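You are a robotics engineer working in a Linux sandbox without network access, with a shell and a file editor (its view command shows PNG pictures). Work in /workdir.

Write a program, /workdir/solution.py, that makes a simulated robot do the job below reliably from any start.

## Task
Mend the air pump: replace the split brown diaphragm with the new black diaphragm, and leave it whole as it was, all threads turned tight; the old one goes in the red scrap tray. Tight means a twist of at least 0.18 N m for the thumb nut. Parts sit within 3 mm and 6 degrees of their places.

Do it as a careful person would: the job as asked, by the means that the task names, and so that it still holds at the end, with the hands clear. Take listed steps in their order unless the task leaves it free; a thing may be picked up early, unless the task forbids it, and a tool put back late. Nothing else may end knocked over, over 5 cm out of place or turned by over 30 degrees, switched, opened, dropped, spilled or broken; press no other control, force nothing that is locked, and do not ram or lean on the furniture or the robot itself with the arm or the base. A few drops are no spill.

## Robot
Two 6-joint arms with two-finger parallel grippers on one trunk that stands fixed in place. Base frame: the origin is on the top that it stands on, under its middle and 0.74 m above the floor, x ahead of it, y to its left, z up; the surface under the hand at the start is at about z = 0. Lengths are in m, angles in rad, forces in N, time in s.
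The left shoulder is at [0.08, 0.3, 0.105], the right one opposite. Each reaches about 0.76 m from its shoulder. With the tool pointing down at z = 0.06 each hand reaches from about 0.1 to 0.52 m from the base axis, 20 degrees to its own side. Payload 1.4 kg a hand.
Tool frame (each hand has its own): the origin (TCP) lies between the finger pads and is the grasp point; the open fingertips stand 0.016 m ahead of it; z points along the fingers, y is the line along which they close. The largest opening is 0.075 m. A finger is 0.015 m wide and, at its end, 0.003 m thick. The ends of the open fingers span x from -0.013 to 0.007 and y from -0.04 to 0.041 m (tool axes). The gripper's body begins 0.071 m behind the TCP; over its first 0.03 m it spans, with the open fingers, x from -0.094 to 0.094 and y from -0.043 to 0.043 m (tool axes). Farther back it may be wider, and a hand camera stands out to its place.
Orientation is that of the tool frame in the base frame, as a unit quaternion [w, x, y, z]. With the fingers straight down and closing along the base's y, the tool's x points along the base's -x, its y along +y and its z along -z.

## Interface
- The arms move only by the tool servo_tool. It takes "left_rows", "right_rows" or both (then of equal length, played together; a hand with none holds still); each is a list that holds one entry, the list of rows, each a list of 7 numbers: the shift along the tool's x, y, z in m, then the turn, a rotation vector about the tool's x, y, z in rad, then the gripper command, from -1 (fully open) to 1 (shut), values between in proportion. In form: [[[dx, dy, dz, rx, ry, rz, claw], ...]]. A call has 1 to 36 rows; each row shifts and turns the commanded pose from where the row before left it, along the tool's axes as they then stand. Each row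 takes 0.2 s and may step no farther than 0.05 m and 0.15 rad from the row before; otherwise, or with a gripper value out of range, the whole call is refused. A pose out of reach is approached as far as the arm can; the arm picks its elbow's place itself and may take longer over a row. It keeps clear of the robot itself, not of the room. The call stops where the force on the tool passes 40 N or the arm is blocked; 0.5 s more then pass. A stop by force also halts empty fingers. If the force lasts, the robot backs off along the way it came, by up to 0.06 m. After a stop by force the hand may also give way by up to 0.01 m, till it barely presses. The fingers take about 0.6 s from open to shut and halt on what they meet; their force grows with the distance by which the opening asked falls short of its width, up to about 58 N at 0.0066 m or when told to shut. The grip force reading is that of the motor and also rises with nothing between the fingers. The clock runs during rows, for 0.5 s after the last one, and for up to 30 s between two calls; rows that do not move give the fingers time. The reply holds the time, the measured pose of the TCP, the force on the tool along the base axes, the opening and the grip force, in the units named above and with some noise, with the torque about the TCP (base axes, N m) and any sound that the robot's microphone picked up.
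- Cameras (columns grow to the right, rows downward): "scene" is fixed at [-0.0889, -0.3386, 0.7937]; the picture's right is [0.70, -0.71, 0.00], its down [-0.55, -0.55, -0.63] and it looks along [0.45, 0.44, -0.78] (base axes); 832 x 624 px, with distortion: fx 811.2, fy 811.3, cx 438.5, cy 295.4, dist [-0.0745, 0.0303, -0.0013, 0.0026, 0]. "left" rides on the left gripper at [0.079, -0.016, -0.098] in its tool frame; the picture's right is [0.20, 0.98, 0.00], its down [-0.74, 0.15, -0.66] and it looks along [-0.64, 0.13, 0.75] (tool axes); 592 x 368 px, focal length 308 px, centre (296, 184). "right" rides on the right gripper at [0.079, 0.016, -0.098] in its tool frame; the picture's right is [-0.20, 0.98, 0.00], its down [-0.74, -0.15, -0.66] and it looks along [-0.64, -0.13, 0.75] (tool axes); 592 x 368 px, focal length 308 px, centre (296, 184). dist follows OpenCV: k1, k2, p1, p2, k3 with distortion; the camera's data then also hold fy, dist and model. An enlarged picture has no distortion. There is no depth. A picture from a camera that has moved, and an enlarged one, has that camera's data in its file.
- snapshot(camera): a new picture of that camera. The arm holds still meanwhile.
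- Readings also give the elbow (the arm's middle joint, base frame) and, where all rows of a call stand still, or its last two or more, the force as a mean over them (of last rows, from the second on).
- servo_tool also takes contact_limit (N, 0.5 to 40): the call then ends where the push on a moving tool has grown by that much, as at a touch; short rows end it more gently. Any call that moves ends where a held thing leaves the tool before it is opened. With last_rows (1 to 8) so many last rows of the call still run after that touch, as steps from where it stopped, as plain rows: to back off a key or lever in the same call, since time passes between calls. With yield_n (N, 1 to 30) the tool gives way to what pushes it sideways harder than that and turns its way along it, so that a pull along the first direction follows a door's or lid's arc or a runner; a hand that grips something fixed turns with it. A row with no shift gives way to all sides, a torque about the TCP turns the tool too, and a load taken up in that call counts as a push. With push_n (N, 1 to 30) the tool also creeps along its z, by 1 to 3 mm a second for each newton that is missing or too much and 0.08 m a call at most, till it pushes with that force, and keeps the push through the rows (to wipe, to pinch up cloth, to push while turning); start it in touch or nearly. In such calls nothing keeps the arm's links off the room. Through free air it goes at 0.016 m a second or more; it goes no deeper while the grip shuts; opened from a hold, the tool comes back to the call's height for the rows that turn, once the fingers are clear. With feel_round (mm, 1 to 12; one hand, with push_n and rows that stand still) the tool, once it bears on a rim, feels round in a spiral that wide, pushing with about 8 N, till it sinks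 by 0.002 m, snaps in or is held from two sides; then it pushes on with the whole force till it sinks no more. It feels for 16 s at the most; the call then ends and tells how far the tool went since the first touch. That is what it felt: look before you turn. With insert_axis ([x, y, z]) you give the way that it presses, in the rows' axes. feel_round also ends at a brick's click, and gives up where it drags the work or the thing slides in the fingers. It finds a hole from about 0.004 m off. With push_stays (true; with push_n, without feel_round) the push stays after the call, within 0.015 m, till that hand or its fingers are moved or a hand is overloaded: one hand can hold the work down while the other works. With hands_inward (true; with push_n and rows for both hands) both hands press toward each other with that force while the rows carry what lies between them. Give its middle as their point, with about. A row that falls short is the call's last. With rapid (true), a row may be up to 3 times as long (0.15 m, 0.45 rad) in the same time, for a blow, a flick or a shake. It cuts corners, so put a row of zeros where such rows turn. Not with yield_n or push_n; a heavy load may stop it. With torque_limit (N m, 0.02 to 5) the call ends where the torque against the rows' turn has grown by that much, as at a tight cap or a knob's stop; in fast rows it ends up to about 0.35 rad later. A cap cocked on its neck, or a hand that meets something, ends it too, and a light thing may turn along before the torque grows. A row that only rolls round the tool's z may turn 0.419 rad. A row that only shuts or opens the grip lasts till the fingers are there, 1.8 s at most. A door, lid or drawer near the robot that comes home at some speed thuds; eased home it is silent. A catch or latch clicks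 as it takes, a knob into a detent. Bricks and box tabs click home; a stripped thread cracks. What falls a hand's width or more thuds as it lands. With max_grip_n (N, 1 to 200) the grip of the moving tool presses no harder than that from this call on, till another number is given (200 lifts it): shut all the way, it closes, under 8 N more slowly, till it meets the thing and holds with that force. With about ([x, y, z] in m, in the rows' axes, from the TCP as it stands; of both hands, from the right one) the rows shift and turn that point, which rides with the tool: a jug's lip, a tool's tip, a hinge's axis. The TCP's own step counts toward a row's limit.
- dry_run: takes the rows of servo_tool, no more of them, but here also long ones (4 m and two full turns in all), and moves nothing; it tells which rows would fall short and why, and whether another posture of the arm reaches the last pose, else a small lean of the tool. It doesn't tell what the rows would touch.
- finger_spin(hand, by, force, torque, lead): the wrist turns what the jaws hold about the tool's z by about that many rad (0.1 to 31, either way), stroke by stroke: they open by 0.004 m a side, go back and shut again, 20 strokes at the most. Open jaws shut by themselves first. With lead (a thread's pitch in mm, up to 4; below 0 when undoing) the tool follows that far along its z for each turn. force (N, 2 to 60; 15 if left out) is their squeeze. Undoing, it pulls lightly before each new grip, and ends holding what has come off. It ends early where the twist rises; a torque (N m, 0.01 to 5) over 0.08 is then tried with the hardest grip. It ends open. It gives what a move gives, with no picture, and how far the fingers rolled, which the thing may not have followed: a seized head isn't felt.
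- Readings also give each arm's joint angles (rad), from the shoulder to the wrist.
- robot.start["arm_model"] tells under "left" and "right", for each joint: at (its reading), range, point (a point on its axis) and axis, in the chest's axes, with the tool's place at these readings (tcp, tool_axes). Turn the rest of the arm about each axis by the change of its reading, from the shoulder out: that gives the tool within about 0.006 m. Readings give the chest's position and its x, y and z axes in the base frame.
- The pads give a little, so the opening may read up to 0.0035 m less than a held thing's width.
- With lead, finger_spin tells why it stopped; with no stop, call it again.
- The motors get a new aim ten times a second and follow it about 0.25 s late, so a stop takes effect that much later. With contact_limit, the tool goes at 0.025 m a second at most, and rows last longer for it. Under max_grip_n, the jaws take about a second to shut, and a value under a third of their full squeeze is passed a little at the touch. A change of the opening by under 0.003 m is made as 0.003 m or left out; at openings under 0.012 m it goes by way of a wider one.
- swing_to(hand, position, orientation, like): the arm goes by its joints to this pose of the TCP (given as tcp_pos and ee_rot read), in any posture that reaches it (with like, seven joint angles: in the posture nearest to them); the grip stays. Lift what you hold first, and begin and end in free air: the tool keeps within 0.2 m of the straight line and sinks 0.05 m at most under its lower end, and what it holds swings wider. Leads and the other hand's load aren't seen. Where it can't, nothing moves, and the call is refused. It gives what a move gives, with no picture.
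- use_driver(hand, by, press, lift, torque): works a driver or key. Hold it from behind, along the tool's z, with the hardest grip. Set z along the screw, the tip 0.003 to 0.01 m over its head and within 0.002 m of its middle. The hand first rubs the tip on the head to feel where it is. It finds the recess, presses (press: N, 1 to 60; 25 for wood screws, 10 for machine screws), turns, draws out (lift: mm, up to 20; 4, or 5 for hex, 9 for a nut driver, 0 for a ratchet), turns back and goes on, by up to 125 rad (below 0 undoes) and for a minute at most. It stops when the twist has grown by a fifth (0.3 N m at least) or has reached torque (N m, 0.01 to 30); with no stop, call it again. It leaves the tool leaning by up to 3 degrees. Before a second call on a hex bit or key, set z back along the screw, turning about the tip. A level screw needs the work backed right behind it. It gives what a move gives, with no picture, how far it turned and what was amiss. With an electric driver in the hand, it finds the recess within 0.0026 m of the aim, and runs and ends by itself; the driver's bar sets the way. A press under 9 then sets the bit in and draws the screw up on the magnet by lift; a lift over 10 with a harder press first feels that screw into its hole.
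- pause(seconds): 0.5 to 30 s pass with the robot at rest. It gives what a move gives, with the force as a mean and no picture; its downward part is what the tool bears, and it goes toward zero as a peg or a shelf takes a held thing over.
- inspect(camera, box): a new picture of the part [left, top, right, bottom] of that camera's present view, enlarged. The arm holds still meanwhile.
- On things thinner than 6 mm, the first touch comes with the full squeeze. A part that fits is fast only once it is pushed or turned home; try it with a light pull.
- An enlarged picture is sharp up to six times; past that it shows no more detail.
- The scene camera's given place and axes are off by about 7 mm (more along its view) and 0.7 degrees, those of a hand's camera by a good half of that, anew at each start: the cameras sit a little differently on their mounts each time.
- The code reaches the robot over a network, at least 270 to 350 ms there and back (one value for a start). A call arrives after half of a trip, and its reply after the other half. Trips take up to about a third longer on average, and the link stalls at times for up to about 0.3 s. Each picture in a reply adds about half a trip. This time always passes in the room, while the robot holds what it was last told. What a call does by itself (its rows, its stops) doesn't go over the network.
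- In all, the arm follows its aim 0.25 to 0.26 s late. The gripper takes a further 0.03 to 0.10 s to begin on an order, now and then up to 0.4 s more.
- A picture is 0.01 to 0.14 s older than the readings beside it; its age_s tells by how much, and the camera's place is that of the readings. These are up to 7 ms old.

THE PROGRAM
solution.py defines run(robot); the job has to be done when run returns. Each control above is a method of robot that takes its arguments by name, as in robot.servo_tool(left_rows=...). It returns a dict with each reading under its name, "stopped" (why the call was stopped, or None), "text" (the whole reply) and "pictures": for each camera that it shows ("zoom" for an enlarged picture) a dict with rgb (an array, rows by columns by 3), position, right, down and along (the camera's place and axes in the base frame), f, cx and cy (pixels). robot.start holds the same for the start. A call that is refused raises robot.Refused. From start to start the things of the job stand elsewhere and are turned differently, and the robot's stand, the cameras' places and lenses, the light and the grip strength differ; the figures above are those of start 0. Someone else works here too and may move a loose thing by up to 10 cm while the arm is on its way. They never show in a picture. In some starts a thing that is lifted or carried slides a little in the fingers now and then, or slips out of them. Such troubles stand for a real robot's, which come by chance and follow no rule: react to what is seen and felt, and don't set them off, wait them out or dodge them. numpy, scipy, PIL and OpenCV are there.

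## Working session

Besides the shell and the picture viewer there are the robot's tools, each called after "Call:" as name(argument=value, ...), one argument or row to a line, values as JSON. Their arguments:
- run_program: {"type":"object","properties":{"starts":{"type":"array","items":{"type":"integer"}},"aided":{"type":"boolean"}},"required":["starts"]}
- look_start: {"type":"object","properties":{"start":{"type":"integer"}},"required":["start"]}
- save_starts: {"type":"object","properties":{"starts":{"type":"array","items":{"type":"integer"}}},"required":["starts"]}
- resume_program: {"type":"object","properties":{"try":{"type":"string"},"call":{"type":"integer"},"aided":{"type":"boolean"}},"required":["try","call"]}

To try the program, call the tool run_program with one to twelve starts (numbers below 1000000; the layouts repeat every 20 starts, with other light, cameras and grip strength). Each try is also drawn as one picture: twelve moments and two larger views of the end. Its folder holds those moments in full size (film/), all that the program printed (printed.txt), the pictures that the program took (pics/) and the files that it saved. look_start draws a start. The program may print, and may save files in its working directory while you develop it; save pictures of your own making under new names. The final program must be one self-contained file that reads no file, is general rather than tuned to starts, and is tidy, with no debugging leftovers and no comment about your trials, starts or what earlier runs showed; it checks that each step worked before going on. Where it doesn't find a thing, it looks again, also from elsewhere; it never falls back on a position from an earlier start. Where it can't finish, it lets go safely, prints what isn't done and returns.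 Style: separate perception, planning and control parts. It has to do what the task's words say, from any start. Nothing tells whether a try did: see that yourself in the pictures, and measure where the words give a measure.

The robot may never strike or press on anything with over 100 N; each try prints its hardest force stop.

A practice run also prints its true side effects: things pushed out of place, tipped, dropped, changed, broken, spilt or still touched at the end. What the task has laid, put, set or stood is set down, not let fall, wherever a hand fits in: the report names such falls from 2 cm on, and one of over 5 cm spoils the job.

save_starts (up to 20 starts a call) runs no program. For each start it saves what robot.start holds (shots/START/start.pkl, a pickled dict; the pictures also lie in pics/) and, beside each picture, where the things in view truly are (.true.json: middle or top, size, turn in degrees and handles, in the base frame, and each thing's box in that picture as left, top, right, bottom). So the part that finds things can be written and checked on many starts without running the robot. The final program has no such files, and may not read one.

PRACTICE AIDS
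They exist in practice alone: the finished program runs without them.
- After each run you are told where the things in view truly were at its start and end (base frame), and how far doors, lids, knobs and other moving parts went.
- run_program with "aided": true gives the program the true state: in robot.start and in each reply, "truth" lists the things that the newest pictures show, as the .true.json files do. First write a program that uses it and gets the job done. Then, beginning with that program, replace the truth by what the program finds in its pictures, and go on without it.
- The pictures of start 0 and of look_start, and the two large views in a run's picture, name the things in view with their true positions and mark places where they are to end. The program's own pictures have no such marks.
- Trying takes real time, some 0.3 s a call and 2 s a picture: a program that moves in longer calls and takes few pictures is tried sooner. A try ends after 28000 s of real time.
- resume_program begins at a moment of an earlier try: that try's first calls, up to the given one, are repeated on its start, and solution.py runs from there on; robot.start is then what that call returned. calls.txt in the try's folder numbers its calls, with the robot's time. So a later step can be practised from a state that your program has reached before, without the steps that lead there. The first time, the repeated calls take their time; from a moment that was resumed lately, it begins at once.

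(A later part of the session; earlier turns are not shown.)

```bash
cd /workdir; cat src/32_find*; cat t120.py
```

```text
# ======================================================================================
# Perception: finding the parts
# ======================================================================================

TOES = 0.115  # how far ahead the robot's feet reach


class Likeness:
    """Tells how well a part's colour fills its outline at a pose, and ends there."""
    SAMPLES = np.mgrid[0:1:26j, 0:1:26j].reshape(2, -1).T

    def __init__(self, views, part, bench=None):
        self.views, self.part, self.shapes = views, part, part.shapes
        self.others, twins = (bench.others(part), bench.twins(part)) if bench else ([], [])
        self.colour, self.patch = next(iter(part.patches.items()))
        self.points = edge_points(self.patch, 12 * MM)
        self.middle = (self.points.min(0) + self.points.max(0)) / 2 if part.period else np.array(part.kind.pinch)
        self.taken = [view.mask(clouds(self.others)) for view in views]
        self.explained = [cv2.dilate(view.mask(clouds(twins)), np.ones((7, 7), np.uint8)) for view in views]

    def in_view(self, pose, view, taken, explained):
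        uv, camera = view.project(apply(pose, self.points)), inv(pose) @ view.pose
        pad = 0.2 * np.ptp(uv, axis=0).min() + 1
        uv = uv.min(0) - pad + self.SAMPLES * (np.ptp(uv, axis=0) + 2 * pad)
        rays = view.rays(uv) @ camera[:3, :3].T
        depths = hits(camera[:3, 3], rays, self.patch)
        inside = np.isfinite(depths) & (depths < hits(camera[:3, 3], rays, self.shapes) + 1e-6)
        coloured, shown = sample(view.match(self.colour), uv), view.shows(uv, 0) & (sample(explained, uv) == 0)
        if self.colour == BLACK and (shown & inside).any() and (shown & ~inside).any():
            shades = sample(view.tones, uv)[:, 0]
            dark = np.percentile(shades[shown & inside], 65)
            step = max(np.percentile(shades[shown & ~inside], 35) - dark, 0.4)
            coloured = coloured * np.clip(2 - 3 * (shades - dark) / step, 0, 1)
        shown &= (sample(taken, uv) == 0) | inside & (coloured > 0.5)
        area = max((shown & inside).sum(), 1)
        fill, spill = coloured[shown & inside].sum() / area, coloured[shown & ~inside].sum() / area
        return fill / (1 + 1.4 * spill), (shown & inside).sum() / max(inside.sum(), 1)

    def __call__(self, pose):
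        """The likeness, and the share of the part that shows in each view."""
        results = [self.in_view(pose, *view) for view in zip(self.views, self.taken, self.explained)]
        likeness, shown = np.array(results).T
        return likeness @ shown / max(shown.sum(), 1e-6), shown

    def score(self, pose):
        likeness, shown = self(pose)
        return likeness * min(1, 0.4 + shown.mean())

    def climb(self, pose, axes):
        """The pose nearby that is most alike, after shifts along and turns about these of the six axes."""
        best, extent = self.score(pose), np.ptp(self.points, axis=0).max()
        axes = [axis for axis in axes if axis < 3 or None not in self.part.patches]
        for size, axis, sign in product(np.array([4, 4, 2, 2, 1, 1]) * extent / 30, axes, (-1, 1)):
            step = np.eye(3)[axis % 3] * sign * size
            trial = (flat(*step) if axis < 3 else about(apply(pose, self.middle), step * 2 / extent)) @ pose
            score = self.score(trial)
            if score > best:
                pose, best = trial, score
        return pose


def snapped(judge, poses):
    """The poses, each slid over the top to where its outline best meets edges in the views; the best first."""
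    shifts, found = np.mgrid[-9:9:13j, -9:9:13j, :1].reshape(3, -1).T * MM, []
    grains = [view.grain(max(1, 1 * MM * view.f / norm(view.eye - poses[0][:3, 3]))) for view in judge.views]
    for pose in poses:
        total, count, middle = np.zeros(len(shifts)), 20, apply(pose, judge.middle)
        for view, grain in zip(judge.views, grains):
            points, uv, normals = (rows[::2] for rows in outline(view, judge.shapes, pose, judge.others))
            moves = view.project(apply(pose, points) + shifts[:, None])
            doubled = np.c_[normals[:, 0] ** 2 - normals[:, 1] ** 2, 2 * normals.prod(1)]
            total += ((sample(grain, moves) * doubled).sum(2) * view.shows(moves)).sum(1)
            count += len(points)
        found.append((total.max() / count, flat(*shifts[total.argmax()]) @ pose))
    return [pose for _, pose in sorted(found, key=lambda entry: -entry[0]) if not is_buried(judge, pose)]


def twisted(part, pose):
    """The pose, turned a little either way about the vertical if that makes a difference."""
    return [about(pose[:3, 3], UP * yaw * DEG) @ pose for yaw in (range(-6, 7, 2) if part.period else [0])]


class Sighting:
    """A part's pose, fitted to views from a guess, and how much speaks for it."""
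    FLAT = 3 * MM, 3 * MM, 0, 0, 0, 0.04
    FREE = 3 * MM, 3 * MM, 3 * MM, 0.12, 0.12, 0.12

    def __init__(self, judge, guess, spread=FLAT, start=None):
        fit = Fit(judge.views, judge.shapes, guess, spread, judge.others, start, level=spread is self.FLAT)
        self.pose, self.support, self.found = fit.pose, fit.support, fit.found
        self.likeness, shown = judge(fit.pose)
        self.shown = shown.mean()
        self.score = (self.likeness + self.support) * min(1, 0.4 + self.shown)
        alike = self.likeness > 0.4 and self.support > 0.25 and self.likeness + self.support > 0.9 and self.found > 10
        self.good = alike or self.support > 0.6 and self.support * self.found > 55


def best_of(sightings):
    return max((sighting for sighting in sightings if sighting and sighting.good), key=lambda s: s.score, default=None)


def blobs(judge, board):
    """The middles of the patches in the first view that have a part's colour and size and lie on or near the board."""
    view, found, middles = judge.views[0], [], []
    mask = (view.match(judge.colour) > 0.5) & (view.covered == 0) & (judge.explained[0] == 0)
    for shade in np.arange(-0.9, -2.8, -0.3) if judge.colour == BLACK else [np.inf]:
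        darker = (mask & (view.tones[..., 0] < view.grey[0] + shade)).astype(np.uint8)
        darker = cv2.morphologyEx(darker, cv2.MORPH_OPEN, np.ones((3, 3)))
        _, _, stats, centres = cv2.connectedComponentsWithStats(darker)
        for area, centre in zip(stats[1:, cv2.CC_STAT_AREA], centres[1:]):
            spot = view.on_plane(centre, BOARD_TOP + judge.middle[2])
            share = area / (np.ptp(judge.points, axis=0)[:2].prod() * (view.f / norm(spot - view.eye)) ** 2)
            if spot[0] > TOES and beyond_rim(board, spot) < 0.15 and 0.12 < share < 4:
                found.append((abs(np.log(share)) + sample(judge.taken[0], centre[None])[0], np.sqrt(area), centre))
    for _, size, centre in sorted(found, key=lambda entry: entry[0]):
        if all(norm(centre - other) > size / 3 for other in middles):
            middles.append(centre)
    return middles[:8]


def turns(part, tilt):
    if part.period:
        return np.arange(0, part.period, 15 * DEG)
    return np.arange(24) * 15 * DEG if 0 < tilt < np.pi else [0.0]


def centred(judge, pose, point):
    return flat(*point - apply(pose, judge.middle)) @ pose


def lying_poses(judge, bench, pixel):
    """The poses at which a part could lie on something level, with its colour at this pixel of the first view."""
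    part, heights = judge.part, np.arange(70) * MM
    for tilt in part.kind.tilts:
        lying = part.resting(tilt)
        spots = np.array([judge.views[0].on_plane(pixel, height + apply(lying, judge.middle)[2]) for height in heights])
        levels = bench.levels(spots, part)
        for spot in spots[np.abs(levels - heights) < 0.5 * MM]:
            yield from (centred(judge, flat(yaw=yaw) @ lying, spot) for yaw in turns(part, tilt))


def propped_poses(judge, pixel, pose):
    """The poses of a part at any slant, at the height where the views agree best on what is at this pixel."""
    part = judge.part
    spots = [judge.views[0].on_plane(pixel, height) for height in np.arange(8, 100, 6) * MM]
    spot = max(spots, key=lambda spot: judge.score(centred(judge, pose, spot)))
    for tilt, (roll, pitch) in product(part.kind.tilts, part.kind.slants):
        slanted = frame(rot([0, tilt + pitch * DEG, 0]) @ rot([roll * DEG, 0, 0]))
        yield from (centred(judge, flat(yaw=yaw) @ slanted, spot) for yaw in turns(part, tilt))


def is_buried(judge, pose):
    """Whether the part, at this pose, would be sunk into something else."""
    points = apply(pose, edge_points(judge.shapes))
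    depths = [(shape.offsets - points @ shape.normals.T).min(1) for shape in judge.others if shape.normals is not None]
    return bool(depths) and (np.max(depths, 0) > 3 * MM).mean() > 0.1


def likeliest(judge, poses, count):
    """The best of the poses, with scores; by its edges too for a part that is not coloured all over."""
    def promise(pose):
        if None in judge.part.patches:
            fit = Fit(judge.views[:2], judge.shapes, pose, [2 * MM] * 2 + [0] * 3 + [0.1], reaches=(4, 2, 1))
            return judge.score(pose) / 2 + fit.support * min(1, fit.count / 30)
        return judge.score(pose)

    ranked = sorted(((promise(pose), pose) for pose in poses), key=lambda entry: -entry[0])
    return list(islice((entry for entry in ranked if not is_buried(judge, entry[1])), count))


def leads(view, part, bench):
    """The points at which a part may be, to judge by one view, with scores."""
    judge = Likeness([view], part, bench)
    found = [entry for pixel in blobs(judge, bench.board)
             for entry in likeliest(judge, lying_poses(judge, bench, pixel), 1)]
    return [(score - 2 * beyond_rim(bench.board, pose[:3, 3]), apply(pose, part.kind.pinch))
            for score, pose in found if score > 0.3]


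def search(views, part, bench):
    """The best sighting of a part in the first view, judged by all views, if it is a convincing one."""
    judge, starts = Likeness(views, part, bench), []
    ranked = [(likeliest(judge, lying_poses(judge, bench, pixel), 4), pixel) for pixel in blobs(judge, bench.board)]
    for lying, pixel in sorted((entry for entry in ranked if entry[0]), key=lambda entry: -entry[0][0][0])[:2]:
        if part.period:
            poses = [near for _, pose in lying for near in twisted(part, judge.climb(pose, (0, 1, 5)))]
        else:
            poses = list(lying_poses(judge, bench, pixel))
        starts += [(pose, False) for pose in snapped(judge, poses)[:6]]
        if part.seat is not None:
            propped = likeliest(judge, propped_poses(judge, pixel, lying[0][1]), 3)
            starts += [(judge.climb(pose, range(6)), True) for _, pose in propped]
    if part.seat is not None and not bench.pump.lost:
        starts.append((raised(bench.pump.pose @ part.seat, 3 * MM), True))
    sightings = []
    for pose, propped in starts:
        slanted = propped or abs(np.sin(tilt_of(pose))) > 0.1
        sighting = Sighting(judge, pose, Sighting.FREE if slanted else Sighting.FLAT)
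        sighting.score -= 0.1 * propped + (0.6 * sighting.support if part.kind is NUT else 0)
        convincing = sighting.likeness > 0.5 and sighting.support > 0.4 and sighting.shown > 0.5
        if convincing and not is_buried(judge, sighting.pose):
            sightings.append(sighting)
    return best_of(sightings)


def sight_again(views, part, bench):
    """A sighting of a loose part, or of the pump, about where it was."""
    judge = Likeness(views, part, bench)
    sightings = [Sighting(judge, part.pose)]
    if sightings[0].support < 0.65:
        sightings += [Sighting(judge, pose) for pose in snapped(judge, twisted(part, part.pose))[:2]]
    return best_of(sightings)


def sight_seated(views, part, bench):
    """The best sighting of a part on its pins, at any height."""
    guess, judge = raised(bench.pump.pose @ part.seat, 3 * MM), Likeness(views, part, bench)
    play, swing = (0.7 * MM, (0.01, 0.07, 0.015)) if part.period else (0.5 * MM, (0.02, 0.02, 0))
    spread = play, play, 8 * MM, *swing
    return best_of(Sighting(judge, guess, spread, raised(guess, dz * MM)) for dz in (-3, 0.5, 4, 8))


def sight_held(views, part, tool, grasp, gap, slipped):
    """A sighting of a held part, whose pose is that of the tool moved by as much as the part has slid."""
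    squash = np.diag([1, gap / part.kind.width if gap < 0.88 * part.kind.width else 1, 1, 1])
    held = copy(part)
    patches = {colour: placed(shapes, squash @ grasp) for colour, shapes in part.patches.items()}
    held.kind = replace(part.kind, patches=patches)
    judge = Likeness(views, held)
    if not slipped:
        return Sighting(judge, tool, (0.5 * MM, 0.7 * MM, 2 * MM, 0.01, 0.02, 0.015))
    along, swing = (3 * MM, 0.15) if part.period else (0.3 * MM, 0.03)
    starts = [moved(tool, np.array([0, 0, z * MM, 0, k * swing, 0]))
              for z, k in ((4, 0), (8, 0), (-4, 0), (2, 1), (2, -1))]
    return max((Sighting(judge, tool, (along, 0.7 * MM, 6 * MM, 0.01, swing, 0.015), start) for start in starts),
               key=lambda sighting: sighting.score)


def sight_stud(views, nut, bench):
    """The nut's seat on the pump, from its stud, beside which the cover has some play."""
    seat = bench.pump.pose @ nut.seat
    fit = Fit(views, STUD, seat, [1 * MM] * 2 + [0] * 4, placed(nut.shapes, nut.pose), reaches=(8, 6, 4, 3, 2, 1.5, 1))
    return inv(bench.pump.pose) @ fit.pose if fit.support > 0.3 and fit.found > 10 else nut.seat


def pump_stays_down(view, bench, part, rise):
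    """Whether the pump stands as it did, rather than tipping over an edge after a part that has been lifted."""
    def found(tip):
        return Fit([view], bench.pump.shapes, bench.pump.pose @ tip, [1 * MM] * 2 + [0] * 3 + [0.005],
                   placed(part.shapes, part.pose)).found

    edges = np.array([(78, 0, 0), (-78, 0, 0), (0, 28, 0), (0, -28, 0)]) * MM
    return found(np.eye(4)) > max(found(about(edge, np.cross(UP, edge) * rise / (edge @ (edge - part.seat[:3, 3]))))
                                  for edge in edges)


def intruder(view, patch, bench, load):
    """A loose part that turns out to lie on a patch of the board which was thought to be bare."""
    bare = (view.mask([patch]) > 0) & (view.mask(clouds(bench.others())) == 0) & (view.covered == 0)
    for part in bench.loose(load):
        if bare.sum() > 50 and view.match(next(iter(part.patches)))[bare].mean() > 0.1:
            for score, point in leads(view, part, bench):
                near = norm(point - patch.mean(0)) < 0.1 and point[2] < 0.035
                if score > 0.7 and near and norm(point - part.pose[:3, 3]) > 0.03:
                    return part
    return None


def is_on_pins(part, sits):
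    """Whether a part, at this pose in the pump's frame, has its holes over its pins."""
    off = difference(part.seat, sits)
    straight = tilt_of(sits) < 10 * DEG and (not part.period or abs(off[5]) < 4 * DEG)
    return straight and norm(off[:2]) < 3 * MM and off[2] < part.kind.entry - 1.5 * MM


def is_seated(part):
    return part.sits is not None and is_on_pins(part, part.sits) and abs(lift_of(part)) < 3 * MM


def lift_of(part):
    """How far above its seat a part sits."""
    return part.sits[2, 3] - part.seat[2, 3]


def touches_something(bench, part):
    outline = apply(part.pose, edge_points(part.shapes))
    around = np.vstack([outline + 3 * MM * spoke for spoke in Cylinder.spokes(np.arange(4) * np.pi / 2)])
    return bench.levels(around, part).max() > BOARD_TOP + 2 * MM


def lies_in_tray(bench, part):
    middle = apply(inv(bench.tray.pose) @ part.pose, part.kind.pinch)
    return np.abs(middle[:2]).max() < 0.035 and middle[2] < 0.022
exec(open('/workdir/ev.py').read())
import re
ims=[]
for d in sorted(glob.glob('/workdir/runs/05[45]_start*')):
    r=Run(d.split('/')[-1]); out=[]
    for l in open(d+'/trace.txt'):
        if 'pump_stays_down' in l:
            n=int(l.split()[0]); views,part,_,e=r.get(n,'held'); e0=[x for x in r.events if x['kind']=='seated' and x['n']<n][-1]; b=r.bench(e0)
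            part=next(p for p in b.parts if p.name==part.name); part.sits=None; part.pose=e['tool']@e['grasp']; view=views[0]
            def fit(tip): return Fit([view], b.pump.shapes, b.pump.pose @ tip, [1 * MM] * 2 + [0] * 3 + [0.005], placed(part.shapes, part.pose))
            edges = np.array([(78, 0, 0), (-78, 0, 0), (0, 28, 0), (0, -28, 0)]) * MM
            fs=[fit(np.eye(4))]+[fit(about(edge, np.cross(UP, edge) * .009 / (edge @ (edge - part.seat[:3, 3])))) for edge in edges]
            out.append(' '.join(f'{f.found:.0f}/{f.count:.0f}' for f in fs))
            if '59' in d: ims.append(cv2.imread(view.file))
    print(d[-11:],' | '.join(out))
cv2.imwrite('v/a.png',cv2.resize(ims[0],None,fx=1.5,fy=1.5))
```

```bash
cd /workdir; cat src/50_hand* src/55_station*
```

```text
# ======================================================================================
# Control: one hand
# ======================================================================================

class Hand(Arm):
    """Moves one hand by true poses, and looks with its camera."""

    def __init__(self, robot, side):
        super().__init__(side, robot.start)
        self.robot, self.reply = robot, robot.start
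        self.claw, self.aim, self.heard = -1.0, None, ""
        self.given_mount, self.looks = inv(self.read) @ View(robot.start["pictures"][side]).given, 1
        self.mount, self.mounted, self.calibrated, self.grey = self.given_mount, False, False, np.float32([4.9, 0, 0])
        self.load, self.grasp, self.first_grasp, self.partner = None, None, None, None

    def reading(self, name):
        return np.array(self.reply[f"{self.side}_{name}"])

    @property
    def read(self):
        w, x, y, z = self.reading("ee_rot")
        return frame(Rotation.from_quat([x, y, z, w]).as_matrix(), self.reading("tcp_pos"))

    @property
    def pose(self):
        return self.error.true(self.read)

    @property
    def gap(self):
        return float(self.reading("finger_gap"))

    @property
    def empty(self):
        return gripper(self.side, int(self.gap / MM))

    @property
    def body(self):
        return Solid(self.empty.shapes + placed(self.load.shapes, self.grasp)) if self.load else self.empty

    def mask(self, view, margin):
        """The pixels of this hand's view that the two grippers cover."""
        other = placed(self.partner.empty.shapes, self.partner.pose)
        return finger_mask(view, self.gap, margin) | view.mask(clouds(other))

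    def picture(self):
        """A picture that is posed by the arm's model."""
        view = View(self.robot.snapshot(camera=self.side)["pictures"][self.side])
        self.looks += 1
        scatter = difference(self.given_mount, inv(self.read) @ view.given)
        self.given_mount = nudged(self.given_mount, np.clip(scatter, -0.002, 0.002) / min(self.looks, 20))
        read = view.given @ inv(self.given_mount)
        view.pose, view.mount, view.gap = self.error.true(read) @ self.mount, self.mount, self.gap
        doubt = self.error.doubt(read) + np.diag([1.5 * MM] * 3 + [0.008] * 3) ** 2
        view.doubt = carried(doubt, view.eye - view.tool[:3, 3])
        view.covered = self.mask(view, 3)
        return view

    def learn(self, view):
        doubt = carried(view.doubt, view.tool[:3, 3] - view.eye)
        self.error.learn(view.given @ inv(self.given_mount), view.tool, doubt)
        self.base = self.error.base()

    def measure_mount(self):
        """Finds how the camera truly sits from pictures of the fingers; returns whether they showed well enough."""
        views = []
        for gap in (20 * MM, 45 * MM, OPEN):
            self.open(gap)
            views.append(self.picture())
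        mount, support = fit_mount(views, self.given_mount)
        self.mounted = support > 0.4
        self.mount = mount if self.mounted else self.mount
        return self.mounted

    def look(self, board):
        """A picture whose pose is taken from the grid where that shows; the arm's model learns from it."""
        view = self.picture()
        if register(view, board) and self.aim is None:
            self.learn(view)
        self.grey = view.balance(board, self.grey)
        if self.load:
            self.load.pose = view.tool @ self.grasp
        return view

    def close_up(self, view, points):
        """An enlarged picture of what lies round these points, posed like the view just taken."""
        uv = view.project(points)
        half = np.clip(0.65 * (np.ptp(uv, axis=0) / view.size).max(), 0.12, 0.5) * view.size
        middle = np.clip((uv.min(0) + uv.max(0)) / 2, half, view.size - half)
        box = [int(value) for value in np.r_[middle - half, middle + half]]
        zoom = View(self.robot.inspect(camera=self.side, box=box)["pictures"]["zoom"])
        zoom.pose, zoom.grey = view.pose @ inv(view.given) @ zoom.given, view.grey
        zoom.mount = inv(view.tool) @ zoom.pose
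        zoom.covered = self.mask(zoom, int(2 * zoom.f / view.f))
        return zoom

    def rows(self, reads, start=None, limits=(0.045, 0.14)):
        """Rows through poses as they read."""
        rows, here = [], self.read if start is None else start
        for read in reads:
            for pose in between(here, read, *limits):
                step = inv(here) @ pose
                rows.append([float(value) for value in (*step[:3, 3], *rotvec(step[:3, :3]), self.claw)])
                here = pose
        return rows

    def rows_along(self, legs, start=None):
        """Rows through legs of true poses, with a halt between the legs."""
        here, rows = self.read if start is None else start, []
        for leg in legs:
            reads = [self.error.read(pose) for pose in leg]
            rows += self.still(bool(rows)) + self.rows(reads, here)
            here = reads[-1]
        return rows

    def way_to(self, tool):
        """Long rows, for a dry run, that swing over a pose and come down to it."""
        swing = self.swing(self.pose, raised(tool, 0.05))
        poses = [swing[int(k)] for k in np.linspace(0, len(swing) - 1, 9)[1:]] + between(swing[-1], tool, 0.02, 1)
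        return self.rows([self.error.read(pose) for pose in poses], limits=(1, 3))

    def is_barred_from(self, tool):
        """Asks the robot whether it would keep the hand from a pose, so as to stay clear of its own body."""
        return "robot's body" in self.robot.dry_run(**{f"{self.side}_rows": [self.way_to(tool)]})["text"]

    def still(self, count=1):
        return [[0.0] * 6 + [float(self.claw)]] * count

    def send(self, rows, **options):
        """Plays rows; returns why they were stopped, if they were."""
        for first in range(0, len(rows), 36):
            self.reply = self.robot.servo_tool(**{f"{self.side}_rows": [rows[first:first + 36]]}, **options)
            self.heard += " ".join(line for line in self.reply["text"].splitlines() if "heard" in line)
            if self.load and (self.gap < 6 * MM or "left the tool" in (self.reply["stopped"] or "")):
                raise Lost(self.load, f"has slipped out of the {self.side} hand")
            if self.reply["stopped"]:
                return self.reply["stopped"]
        return None

    def follow(self, legs, tolerance=5 * MM):
        """Goes along legs of poses, corrects what is left beyond the tolerance and makes sure of being there."""
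        target = legs[-1][-1]
        for _ in range(4):
            stopped = self.send(self.rows_along(legs))
            off = difference(self.pose, target)
            left = max(norm(off[:3]), 0.05 * norm(off[3:]))
            if stopped or left > 0.025:
                self.mishaps.append(target)
                raise Trouble(f"the {self.side} hand was held up ({stopped or 'it fell short'})")
            if left < tolerance:
                return
            legs = [between(self.pose, target, 0.01, 0.1)]
        if left > tolerance + 3 * MM:
            raise Trouble(f"the {self.side} hand does not get to its place")

    def move(self, target, tolerance=5 * MM, step=0.012):
        self.follow([between(self.pose, target, step, 0.1)], tolerance)

    def sink(self, depth, step=4 * MM):
        """Goes straight down, whether or not something stops the hand on the way."""
        self.send(self.rows_along([between(self.pose, raised(self.pose, -depth), step, 0.1)]))

    def turn(self, pivot, angle, rise=0.0, **options):
        """Turns about the vertical through a point in one quick stroke; returns why that was stopped, if it was."""
        start, shares = self.pose, np.linspace(0, 1, int(abs(angle) / (17 * DEG)) + 2)[1:]
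        reads = [self.error.read(raised(about(pivot, UP * angle * share) @ start, rise * share)) for share in shares]
        return self.send(self.rows(reads, limits=(0.1, 0.4)), rapid=True, **options)

    def exert(self, force=ZERO, point=ZERO, at=None):
        """Loads the joints so that the tool, held where it is or at a read pose, exerts this force at a point."""
        aim = self.kinematics.loaded(self.read if at is None else at, force, point)
        start, self.aim = self.read if self.aim is None else self.aim, aim
        return self.send(self.rows([aim], start, (8 * MM, 0.05)) + self.still(2))

    def relax(self):
        if self.aim is not None:
            self.exert()
            self.aim = None

    def open(self, gap):
        self.claw, self.load = 1 - 2 * min(gap, OPEN) / OPEN, None
        self.send(self.still())

    def shut(self, force):
        self.claw = 1.0
        self.send(self.still(), max_grip_n=force)


# ======================================================================================
# Control: getting the hands about, and keeping track of the things
# ======================================================================================

class Station:
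    """The two hands at the bench."""

    def __init__(self, robot):
        self.robot, self.bench, self.current, self.recent = robot, Bench(), None, []
        self.hands = left, right = Hand(robot, "left"), Hand(robot, "right")
        left.partner, right.partner = right, left

    def obstacles(self, *left_out):
        held = [hand.load for hand in self.hands if hand.load]
        return [] if self.bench.board is None else surroundings(self.bench, self.hands, *left_out, *held)

    def travel(self, hand, goal, tolerance=8 * MM):
        obstacles = self.obstacles() + [Solid(placed(hand.partner.body.shapes, hand.partner.pose), 0.015)]
        hand.follow(route(hand, hand.body, hand.pose, goal, obstacles), tolerance)

    def rest(self, hand):
        pose = rest_pose(hand, self.bench.board)
        if norm(difference(hand.pose, pose)[:3]) > 0.04:
            self.travel(hand, pose, 0.02)

    def rest_both(self):
        for hand in sorted(self.hands, key=lambda hand: hand is not self.current):
            self.rest(hand)

    def use(self, hand):
        """Gives a hand the bench to itself."""
        self.rest(hand.partner)
        self.current = hand

    def nearest_hand(self, point):
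        return min(self.hands,
                   key=lambda hand: norm(hand.base - point) - 0.1 * (hand is self.current) + 0.3 * bool(hand.load))

    def calibrate(self, hand):
        """Learns how the hand's camera sits and where the board lies before it."""
        bench = self.bench
        self.use(hand)
        for tool in survey_poses(hand):
            self.travel(hand, tool, 0.02)
            if not hand.mounted and not hand.measure_mount():
                continue
            view = hand.picture()
            expected, board = view.tool, find_board(view)
            if board is not None:
                if bench.board is None:
                    off = difference(view.tool, expected)
                    bench.board = flat(*off[:2]) @ about(view.tool[:3, 3], UP * off[5] / 2) @ board
                view.pose = bench.board @ inv(board) @ view.pose
                hand.learn(view)
                hand.grey, hand.calibrated = view.balance(bench.board, hand.grey), True
                return self.recent.append(view)
        raise Trouble(f"the {hand.side} hand's camera does not make out the board")

    def views(self, hand, points=None):
        """A picture, and a close-up of the points if there are any."""
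        view = hand.look(self.bench.board)
        return [view] if points is None else [view, hand.close_up(view, points)]

    def hover(self, point, back=0.03):
        """Takes a hand to one vantage on a point after the other, and yields it there."""
        hand = self.nearest_hand(point)
        self.use(hand)
        for tool in vantages(hand, hand.body, point, self.bench.board, self.obstacles(), back):
            self.travel(hand, tool)
            yield hand

    def lookouts(self, part):
        """Views from ever more places, beginning where a part was last seen."""
        near = (self.current.pose if part.pose is None else part.pose)[:3, 3] * [1, 1, 0]
        spots = [apply(self.bench.board, [x, y, 0]) for x in (-0.27, -0.09, 0.09, 0.27) for y in (-0.16, 0.04)]
        for spot in [near] * (part.pose is not None) + sorted(spots, key=lambda spot: norm(spot - near)):
            for hand in self.hover(spot):
                self.recent += self.views(hand)
                yield self.recent[-1]

    def examine(self, part, point):
        """Looks at a point from two sides, and places the part if it shows there."""
        bench, close_ups = self.bench, []
        ring = point + Cylinder.spokes(HEADINGS[::3]) * (np.abs(part.kind.footprint).max() + 0.025)
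        for hand in self.hover(point, 0.03 if part.period else 0.08):
            view, close_up = self.views(hand, ring)
            self.recent.append(view)
            close_ups.append(close_up)
        sighting = close_ups and (search(close_ups, part, bench) or search(close_ups[::-1], part, bench))
        if sighting:
            part.place(sighting.pose)
            if part.seat is not None and not bench.pump.lost and is_on_pins(part, inv(bench.pump.pose) @ part.pose):
                part.sits, part.astray = inv(bench.pump.pose) @ part.pose, False

    def find(self, part):
        """Follows up whatever looks like a lost part; the poorer leads wait till the whole bench has been seen."""
        lookouts, pending, tried, seen = self.lookouts(part), [], [], 0
        while part.lost:
            pending += [(score - 0.2 * sum(norm(point - other) < 0.03 for other in tried), point)
                        for view in self.recent[seen:] for score, point in leads(view, part, self.bench)]
            pending = [(score, point) for score, point in pending if not tried or norm(point - tried[-1]) > 0.03]
            seen, (score, point) = len(self.recent), max(pending, key=lambda lead: lead[0], default=(0, None))
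            if score > 0.55 and len(tried) < 10 or next(lookouts, None) is None:
                if point is None or len(tried) > 16:
                    raise Trouble(f"the {part.name} cannot be found")
                tried.append(point)
                self.examine(part, point)
                if part.lost and score > 0.7:
                    self.current.mishaps.append(self.current.pose)

    def forget(self, part):
        """Gives up what is known of a part's place, and the pictures from before."""
        for hand in self.hands:
            if hand.load is part:
                hand.load = None
        part.pose, part.sits, part.lost, self.recent = self.bench.pose_of(part), None, True, []
        part.astray = part.seat is not None

    def confirm(self, views, part):
        """Measures a loose part, or the pump, which should be where it was last seen."""
        sighting = sight_again(views, part, self.bench)
        if sighting is None:
            raise Lost(part)
        if norm(sighting.pose[:3, 3] - part.pose[:3, 3]) > 0.012:
            raise Lost(part, "has moved")
        part.place(sighting.pose)

    def measure(self, views, part):
        """Measures a part where it lies, or where it sits on the pump."""
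        bench = self.bench
        if part.sits is None:
            return self.confirm(views, part)
        self.confirm(views, bench.pump)
        sighting = sight_seated(views, part, bench)
        if sighting is None:
            raise Lost(part)
        part.sits = inv(bench.pump.pose) @ sighting.pose

    def views_of(self, part):
        """Takes a hand over a part, and returns what it sees there."""
        for hand in self.hover(self.bench.pose_of(part)[:3, 3]):
            return self.views(hand)
        raise Trouble(f"the {part.name} is out of the hands' sight")
```

```bash
cd /workdir; cat src/57_skills* src/30_parts*
```

```text
# ======================================================================================
# Control: taking, setting down and fitting parts
# ======================================================================================

SLACK = 4 * MM  # how far above its place a part may be let go


class Handling(Station):

    def holder(self, part):
        return next((hand for hand in self.hands if hand.load is part), None)

    def approach(self, hand, part, tool):
        """Brings the open fingers round a part, from above and by sight, to about this pose."""
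        bench, gap = self.bench, min(part.kind.width + PLAY, OPEN)
        anchor = bench.pose_of(part)

        def aim():
            pose = bench.pose_of(part)
            if part.period:
                return pose @ inv(anchor) @ tool
            return flat(*(apply(pose, part.kind.pinch) - apply(anchor, part.kind.pinch))) @ tool

        if abs(hand.gap - gap) > 3 * MM:
            hand.open(gap)
        self.travel(hand, raised(tool, 0.05 if hand.room(raised(tool, 0.05)) > 0 else 0.03))
        for height, tolerance in ((0.022, 2 * MM), (0, 1.5 * MM)):
            self.measure(self.views(hand), part)
            hand.move(raised(aim(), height), tolerance)
        self.measure(self.views(hand), part)
        if norm(difference(hand.pose, aim())[:3]) > 1.5 * MM:
            hand.move(aim(), 1.5 * MM)

    def grip(self, hand, part, force):
        hand.shut(force)
        if not 0.3 * part.kind.width < hand.gap < part.kind.width + 4 * MM:
            raise Trouble(f"the fingers have not got hold of the {part.name}")

    def take(self, hand, part, pose):
        """From now on the gripped part, which is at this pose, goes with the hand."""
        hand.load, hand.grasp = part, inv(hand.pose) @ pose
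        hand.grasp[1, 3] -= apply(hand.grasp, part.kind.pinch)[1]
        hand.first_grasp = hand.grasp
        part.pose, part.sits = pose, None

    def check_hold(self, hand, points=None):
        """Sees how the load sits in the fingers, and returns the views."""
        part = hand.load
        own = apply(hand.pose @ hand.grasp, edge_points(part.shapes))
        views = self.views(hand, None if points is None else np.r_[own, points])
        tool = views[0].tool
        steady, slipped = (sight_held(views, part, tool, hand.first_grasp, hand.gap, slip) for slip in (False, True))
        if slipped.good and slipped.found > 1.25 * steady.found:
            hand.grasp = hand.first_grasp = inv(tool) @ slipped.pose @ hand.first_grasp
        elif steady.good:
            hand.grasp = inv(tool) @ steady.pose @ hand.first_grasp
        part.pose = tool @ hand.grasp
        return views

    def seize(self, part, plan):
        hand, bench = plan.arm, self.bench
        self.use(hand)
        spin = inv(bench.pose_of(part)) @ plan.pick.pose
        self.approach(hand, part, plan.pick.tool)
        self.grip(hand, part, part.kind.grip)
        hand.look(bench.board)
        self.take(hand, part, bench.pose_of(part) @ spin)
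        return hand

    def pick(self, part, plan):
        rise, hand = pick_rise(part), self.seize(part, plan)
        hand.move(raised(hand.pose, rise), step=6 * MM)
        self.check_hold(hand)

    def peek(self, hand, tool, points):
        """Views of the points from beside a pose, if the load would hide them from there."""
        if in_sight(hand, hand.body, tool, points) > 0.25:
            return None
        self.travel(hand, beside(hand, hand.body, tool, points, self.obstacles()))
        return self.views(hand, points)

    def set_down(self, hand, reach, rise):
        """Lowers the load till it stands, lets go and sees where it has come to lie."""
        self.use(hand)
        part, above = hand.load, raised(reach.tool, rise)
        patch = apply(reach.pose, part.kind.footprint + 0.012 * np.sign(part.kind.footprint))
        if views := self.peek(hand, above, patch):
            self.check_place(part, views, patch)
        self.travel(hand, above)
        self.check_place(part, self.check_hold(hand), patch)
        tool = reach.pose @ inv(hand.grasp)
        if hand.room(tool) < -0.03 or headroom(hand.empty, raised(tool, SLACK), self.obstacles()) < -2 * MM:
            raise Trouble(f"the {part.name} has shifted in the fingers")
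        hand.move(raised(tool, 6 * MM), 2 * MM)
        hand.sink(hand.pose[2, 3] - tool[2, 3] + 1.5 * MM)
        if 20 * DEG < tilt_of(reach.pose) < 70 * DEG:
            self.tip_upright(hand, reach.pose)
        hand.open(part.kind.width + PLAY)
        part.place(reach.pose)
        part.astray = False
        hand.move(raised(hand.pose, 0.03))
        if is_upright(reach.pose):
            self.confirm(self.views(hand), part)
        else:
            self.forget(part)
            self.find(part)

    def tip_upright(self, hand, pose):
        """Rolls a tilted part over the edge that it stands on, so that it swivels in a light grip."""
        part, start = hand.load, hand.pose
        points = apply(pose, edge_points(part.shapes, 1 * MM))
        edge, pinch = points[points[:, 2].argmin()], apply(pose, part.kind.pinch)
        turn = unit(np.cross(pose[:3, 2], UP)) * tilt_of(pose)
        shifts = [apply(about(edge, turn * share), pinch) - pinch - 3 * MM * UP for share in np.linspace(0, 0.9, 10)]
        hand.shut(4)
        hand.send(hand.rows_along([[flat(*shift) @ start for shift in shifts]]))

    def check_place(self, load, views, patch):
        """Makes sure that the tray is under a part that goes into it, and that any other place is still bare."""
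        if norm(patch.mean(0) - self.bench.tray.pose[:3, 3]) < 0.03:
            self.confirm(views, self.bench.tray)
        elif part := intruder(views[0], patch, self.bench, load):
            raise Lost(part, "has moved")

    def plan(self, part, goal_for, spares=()):
        """How to take a part to a goal: by its usual grasp, else by the first of the spare ones that serves."""
        obstacles = self.obstacles(part)
        plans = (plan for pinch in [part.kind.pinch] + [(x * MM, 0, z * MM) for x, z in spares]
                 for plan in plan_transfers(self.hands, part, pinch, goal_for, self.bench, obstacles, self.current))
        return next((plan for plan in islice(plans, 40) if not plan.arm.is_barred_from(plan.pick.tool)), None)

    def reach_for(self, hand, goal):
        best = partial(choose, hand, hand.load, hand.grasp, goal, self.bench.board, self.obstacles())
        return best() or best(SLACK)

    def park(self, part, shared=False):
        """Takes a part, if it is not yet held, and sets it down in a free place; a round one as upright as may be."""
        goals = {hand: parking_goal(self.bench, part, self.hands if shared else [hand]) for hand in self.hands}
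        board, obstacles = self.bench.board, self.obstacles(part)

        def goal_for(hand, grasp):
            return goals[hand] if part.period else righting_goal(goals[hand], part, hand, grasp, board, obstacles)

        if not self.holder(part):
            plan = self.plan(part, goal_for, part.kind.spares)
            if plan is None:
                raise Lost(part, "seems to lie where no hand can move it")
            self.pick(part, plan)
        hand = self.holder(part)
        goal = goal_for(hand, hand.grasp)
        reach = self.reach_for(hand, goal)
        if reach is None:
            raise Trouble(f"the {hand.side} hand has no place for the {part.name}")
        self.set_down(hand, reach, goal.rise)

    def fetch(self, part, goal_of):
        """Gets a part into a hand that can take it to a goal, by way of the other hand if need be."""
        for _ in range(12):
            hand, goal = self.holder(part), goal_of(self.bench, part)
            if hand:
                if reach := self.reach_for(hand, goal):
                    return hand, reach, goal.rise
                self.park(part, shared=True)
            elif not is_upright(self.bench.pose_of(part)):
                self.park(part)
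            elif plan := self.plan(part, lambda hand, grasp: goal):
                self.pick(part, plan)
            else:
                self.park(part, shared=True)
        raise Trouble(f"no hand can bring the {part.name} to its place")

    def line_up(self, hand, part, reach):
        """Holds the load just over its pins, and measures both; returns its seat in the pump's frame."""
        self.use(hand)
        bench = self.bench
        seat, aside = inv(bench.pump.pose) @ reach.pose, None
        if part is bench.cover:
            chassis = apply(bench.pump.pose, edge_points(BLOCK, 0.02))
            aside = self.peek(hand, raised(reach.tool, part.kind.rise), chassis)
        if aside:
            self.confirm(aside, bench.pump)
        for height in np.unique([max(part.kind.rise, part.kind.entry + 0.02), part.kind.entry + 0.012])[::-1]:
            tool = raised(bench.pump.pose @ seat, height) @ inv(hand.grasp)
            if height > part.kind.entry + 0.015:
                self.travel(hand, tool if hand.room(tool) > 0 else raised(reach.tool, part.kind.rise), 2 * MM)
            else:
                hand.move(tool, 1.5 * MM, 6 * MM)
            pins = apply(bench.pump.pose @ seat, part.kind.footprint + UP * part.kind.entry)
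            views = self.check_hold(hand, pins)
            if not aside:
                self.confirm(views, bench.pump)
            if part.kind is NUT:
                part.seat = sight_stud(views, part, bench)
                seat[:2, 3] = part.seat[:2, 3]
        return seat

    def feel_height(self, hand, nut, goal):
        """Rests the nut on top of its stud, which tells what a picture cannot: how far it is from the camera."""
        aside = flat(*hand.pose[:2, 1] * 4.5 * MM) @ goal
        hand.move(raised(aside, nut.kind.entry + 5 * MM) @ inv(hand.grasp), 1.2 * MM)
        hand.sink((hand.pose @ hand.grasp)[2, 3] - goal[2, 3] - nut.kind.entry + 6 * MM, 1.5 * MM)
        view = self.check_hold(hand)[0]
        ray, error = nut.pose[:3, 3] - view.eye, goal[2, 3] + nut.kind.entry - nut.pose[2, 3]
        if error > 3 * MM:
            raise Lost(self.bench.pump, "has no stud where the nut came down")
        nut.pose = flat(*ray / ray[2] * error) @ nut.pose
        hand.grasp = hand.first_grasp = inv(view.tool) @ nut.pose

    def engage(self, hand, part, reach):
        """Sets the load on its pins, trying again beside the spot till it is seen to sink onto them."""
        seat, entry, pressed, touched = self.line_up(hand, part, reach), part.kind.entry, 0.0, False
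        if part.kind is NUT:
            self.feel_height(hand, part, self.bench.pump.pose @ seat)
            touched = True
        for _ in range(10):
            goal = self.bench.pump.pose @ seat
            off = difference(goal, part.pose)
            if off[2] < entry - 2 * MM and norm(off[:2]) < 2.5 * MM:
                return goal
            astray = norm(off[:2]) + abs(off[5]) * part.kind.footprint[:, 0].max() * 0.5 * bool(part.period)
            over = off[2] < entry + 5 * MM
            depth = entry - 4.5 * MM if over and (astray < 2 * MM or touched) else entry + 2.5 * MM
            top = max(entry + 5 * MM, off[2]) + pressed
            legs = [] if over and astray < 0.6 * MM and not touched else [[raised(goal, top) @ inv(hand.grasp)]]
            last = legs[0][0] if legs else hand.pose
            legs.append(between(last, raised(last, depth + pressed - (top if legs else off[2])), 1.2 * MM, 0.1))
            hand.send(hand.rows_along(legs))
            touched = depth < entry
            if touched and off[2] < entry + 1 * MM:
                self.check_hold(hand)
            else:
                hand.look(self.bench.board)
            pressed = max(0.0, part.pose[2, 3] - goal[2, 3] - depth) if touched else 0.0
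        hand.move(raised(hand.pose, 0.015))
        raise Trouble(f"the {part.name} does not go onto its pins")

    def let_go(self, hand, part):
        """Leaves the load on the pump."""
        hand.open(part.kind.width + PLAY)
        part.sits, part.astray = part.seat, False
        hand.move(raised(hand.pose, 0.03))
        self.measure(self.views(hand, apply(self.bench.pose_of(part), edge_points(part.shapes))), part)
        if not is_seated(part):
            raise Trouble(f"the {part.name} does not sit in its place")


# ======================================================================================
# Perception: the parts, in millimetres, each with its origin under its middle
# ======================================================================================

BLACK = (-5.0, -0.95), (-0.15, 0.15), (-0.16, 0.22)
BLUE = (-3.0, -0.15), (-0.5, -0.08), (0.05, 0.45)
BRASS = (-2.6, 0.3), (0.05, 0.55), (-2.5, -0.55)
BROWN = (-3.0, -0.25), (0.19, 0.6), (-0.45, -0.03)
RED = (-2.4, 0.2), (0.45, 2.0), (-0.3, 0.25)
TAN = (-3.0, -0.3), (0.13, 0.48), (-0.62, -0.2)

BLOCK = [Box((-77.5, -27.7, 0), (77.5, 27.7, 21))]
STUDS = [Cylinder(x, 3, 22, 66) for x in (-66, 66)] + [Cylinder(x, 2, 67) for x in (-66, 66)]
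STUD = [Cylinder(0, 3, 1, 8), Cylinder(0, 2, 9)]
WORKS = [Cylinder(-44, 6, 22, 38), Cylinder(-44, 2.7, 38, 48), Box((22, -19, 22), (52, 19, 30)),
         Box((27, -10, 30), (47, 10, 34))]
BOSS = [Cylinder(-12, 10.5, 22, 29.5), Cylinder(-12, 9.1, 31)]
CUP = [Cylinder(0, 13.9, 0, 12), Cylinder(0, 10.5, 0), Cylinder(0, 2.5, 14, 25), Cylinder(0, 1.5, 26)]
BAR = [Box((-50, -9, 0), (30, 9, 8)), Cylinder(-41, 3.3, 8), Cylinder(-9, 3.3, 8)]
MAGNET = [Box((30, -9, 0), (50, 9, 9))]
HOOD = [Box((-77.7, -27.9, 0), (77.7, 27.9, 35.6)), Cylinder(-66, 3.7, 36), Cylinder(66, 3.7, 36)]
KNOB = [Cylinder(0, 7.5, 0, 5), Cylinder(0, 12.4, 5, 16), Cylinder(0, 3.1, 16)]
WALL = [Box((41.5, -44, 0), (44, 44, 21), sharp=False), Wire(np.array([[(44, -34, 21), (44, 34, 21)]]) * MM)]
DISH = sum((placed(WALL, flat(yaw=k * np.pi / 2)) for k in range(4)), [Box((-42, -42, 0), (42, 42, 4), sharp=False)])


@dataclass(eq=False)
class Kind:
    """How a part looks and how it is handled."""
    patches: dict  # its shapes by colour; the first colour is the one that is searched for
    period: float  # the turn after which it looks the same again; 0 if it is round
    tilts: tuple = (0,)  # at which it may lie
    pinch: tuple = (0, 0, 0)  # the point between the pads
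    width: float = 0
    grip: float = 0
    entry: float = 0  # the height over its seat at which its holes meet their pins
    rise: float = 0  # the height over its seat at which it is clear of the pump
    slants: tuple = ((0, 0),)  # the rolls and pitches, in degrees, at which it may be propped on something
    spares: tuple = ()  # other points, as x and z in millimetres, at which it can be pinched where room is short
    tipping: float = 0  # the tilt from which a round part still settles on its base
    fallen: float = 0  # the tilt at which it comes to lie otherwise

    @cached_property
    def footprint(self):
        return np.unique(edge_points(sum(self.patches.values(), []), 0.012).round(3) * [1, 1, 0], axis=0)


NUT = Kind({BRASS: KNOB}, 0, (0, 46 * DEG, 90 * DEG, np.pi), (0, 0, 10.5 * MM), 25 * MM, 30, 9 * MM, 22 * MM,
           tipping=28 * DEG, fallen=90 * DEG)
COVER = Kind({BROWN: HOOD}, np.pi, (0,), (0, 0, 20 * MM), 56 * MM, 20, 12 * MM, 54 * MM,
             ((0, 0), (0, 18), (0, -18), (25, 0), (-25, 0), (55, 0), (-55, 0), (90, 0)), ((0, 31), (30, 24), (-30, 24)))
LEVER = Kind({BLACK: MAGNET, None: BAR}, 2 * np.pi, (0,), (15 * MM, 0, 4 * MM), 18 * MM, 20, 11 * MM, 35 * MM,
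             ((0, 0), (0, 14), (0, -14), (0, 30), (0, -30)), ((-2, 4), (36, 4), (-22, 4)))
NEW = Kind({BLACK: CUP}, 0, (0, 28 * DEG, 90 * DEG, 131 * DEG), (0, 0, 6 * MM), 28 * MM, 15, 9 * MM, 35 * MM,
           spares=((0, 2), (0, -1)), tipping=64 * DEG, fallen=131 * DEG)
OLD = replace(NEW, patches={TAN: CUP})
TRAY = Kind({RED: DISH}, np.pi / 2)
CHASSIS = Kind({BLUE: BLOCK}, 2 * np.pi)


class Part:
    """A thing that lies at a pose, sits on the pump, or is in a hand.

    `seat` is its place on the pump and `sits` where it is there, both in the pump's frame. A part is `lost` while its
    pose is only a guess, and `astray` from when it gets lost till it is set down again.
    """

    def __init__(self, name, kind, seat=None, sits=False):
        self.name, self.kind, self.seat = name, kind, seat
        self.pose, self.sits, self.lost, self.astray = None, seat if sits else None, not sits, False

    @property
    def patches(self):
        return self.kind.patches

    @property
    def shapes(self):
        return [shape for shapes in self.kind.patches.values() for shape in shapes]

    @property
    def period(self):
        return self.kind.period

    def place(self, pose):
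        """Takes a new pose, or among those that look the same the one that is turned least from the last."""
        if self.period and self.pose is not None:
            pose = pose @ flat(yaw=-self.period * np.round(wrap(yaw_of(pose) - yaw_of(self.pose)) / self.period))
        self.pose, self.sits, self.lost = pose, None, False

    def resting(self, tilt=0.0):
        """Its pose when it lies over the origin."""
        pose = frame(rot([0, tilt, 0]))
        return raised(pose, -apply(pose, edge_points(self.shapes))[:, 2].min())


class Bench:
    """What is known of the board and the things on it."""

    def __init__(self):
        self.board = None
        self.nuts = [Part(f"thumb nut {k}", NUT, flat(x * MM, 0, 58 * MM), sits=True) for k, x in ((1, -66), (2, 66))]
        self.cover = Part("cover", COVER, flat(z=22 * MM), sits=True)
        self.lever = Part("lever", LEVER, flat(-3 * MM, 0, 38 * MM), sits=True)
        self.old = Part("old diaphragm", OLD, flat(-12 * MM, 0, 22 * MM), sits=True)
        self.new = Part("new diaphragm", NEW, self.old.seat)
        self.tray = Part("scrap tray", TRAY)
        self.pump = Pump(self)
        self.parts = [self.pump, self.tray, *self.nuts, self.cover, self.lever, self.old, self.new]

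    def pose_of(self, part):
        return part.pose if part.sits is None else self.pump.pose @ part.sits

    def loose(self, *left_out):
        """The other things whose places are known; what sits on the pump counts with it."""
        return [part for part in self.parts if part not in left_out and part.sits is None and not part.lost]

    def things(self, *left_out):
        return [placed(part.shapes_without(left_out) if part is self.pump else part.shapes, part.pose)
                for part in self.loose(*left_out)]

    def others(self, *left_out):
        return [shape for shapes in self.things(*left_out) for shape in shapes]

    def twins(self, part):
        """The shapes that have a part's colour but belong to other things."""
        known = self.loose(part) + self.pump.members([part]) * (not self.pump.lost and part is not self.pump)
        return [shape for other in known for colour in set(other.kind.patches) & set(part.patches) - {None}
                for shape in placed(other.kind.patches[colour], self.pose_of(other))]

    def levels(self, points, *left_out):
        """The heights of what lies under these points."""
        eye = points.mean(0) + 20 * UP
        first = hits(eye, points * [1, 1, 0] - eye, placed(BOARD, self.board) + self.others(*left_out))
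        return eye[2] * (1 - np.minimum(first, 1))


class Pump(Part):
    """The chassis with whatever sits on it; the nuts, which go up and down, do not count as its edges."""

    def __init__(self, bench):
        super().__init__("pump", CHASSIS)
        self.bench = bench

    @property
    def closed(self):
        return self.bench.cover.sits is not None

    @property
    def patches(self):
        return {BROWN: placed(HOOD, self.bench.cover.sits)} if self.closed else self.kind.patches

    @property
    def period(self):
        return np.pi if self.closed else self.kind.period

    @property
    def shapes(self):
        return self.shapes_without(())

    def place(self, pose):
        """Where it turns out that its coil is at the other end, the outer parts keep their places in the room."""
        before = self.pose
        super().place(pose)
        if before is not None and self.pose[:3, 0] @ before[:3, 0] < 0:
            for part in (*self.bench.nuts, self.bench.cover):
                part.seat = flat(yaw=np.pi) @ part.seat

    def members(self, left_out):
        """The parts on the pump that are not hidden under the cover."""
        bench = self.bench
        inner = [bench.lever, bench.old, bench.new] if not self.closed or bench.cover in left_out else []
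        return [part for part in (*bench.nuts, bench.cover, *inner) if part.sits is not None and part not in left_out]

    def shapes_without(self, left_out):
        members, shapes = self.members(left_out), BLOCK + STUDS
        if self.bench.cover not in members:
            shapes = shapes + WORKS + (BOSS if self.bench.old.sits is None and self.bench.new.sits is None else [])
        return shapes + [shape for part in members for shape in placed(part.shapes, part.sits, part.kind is not NUT)]
```

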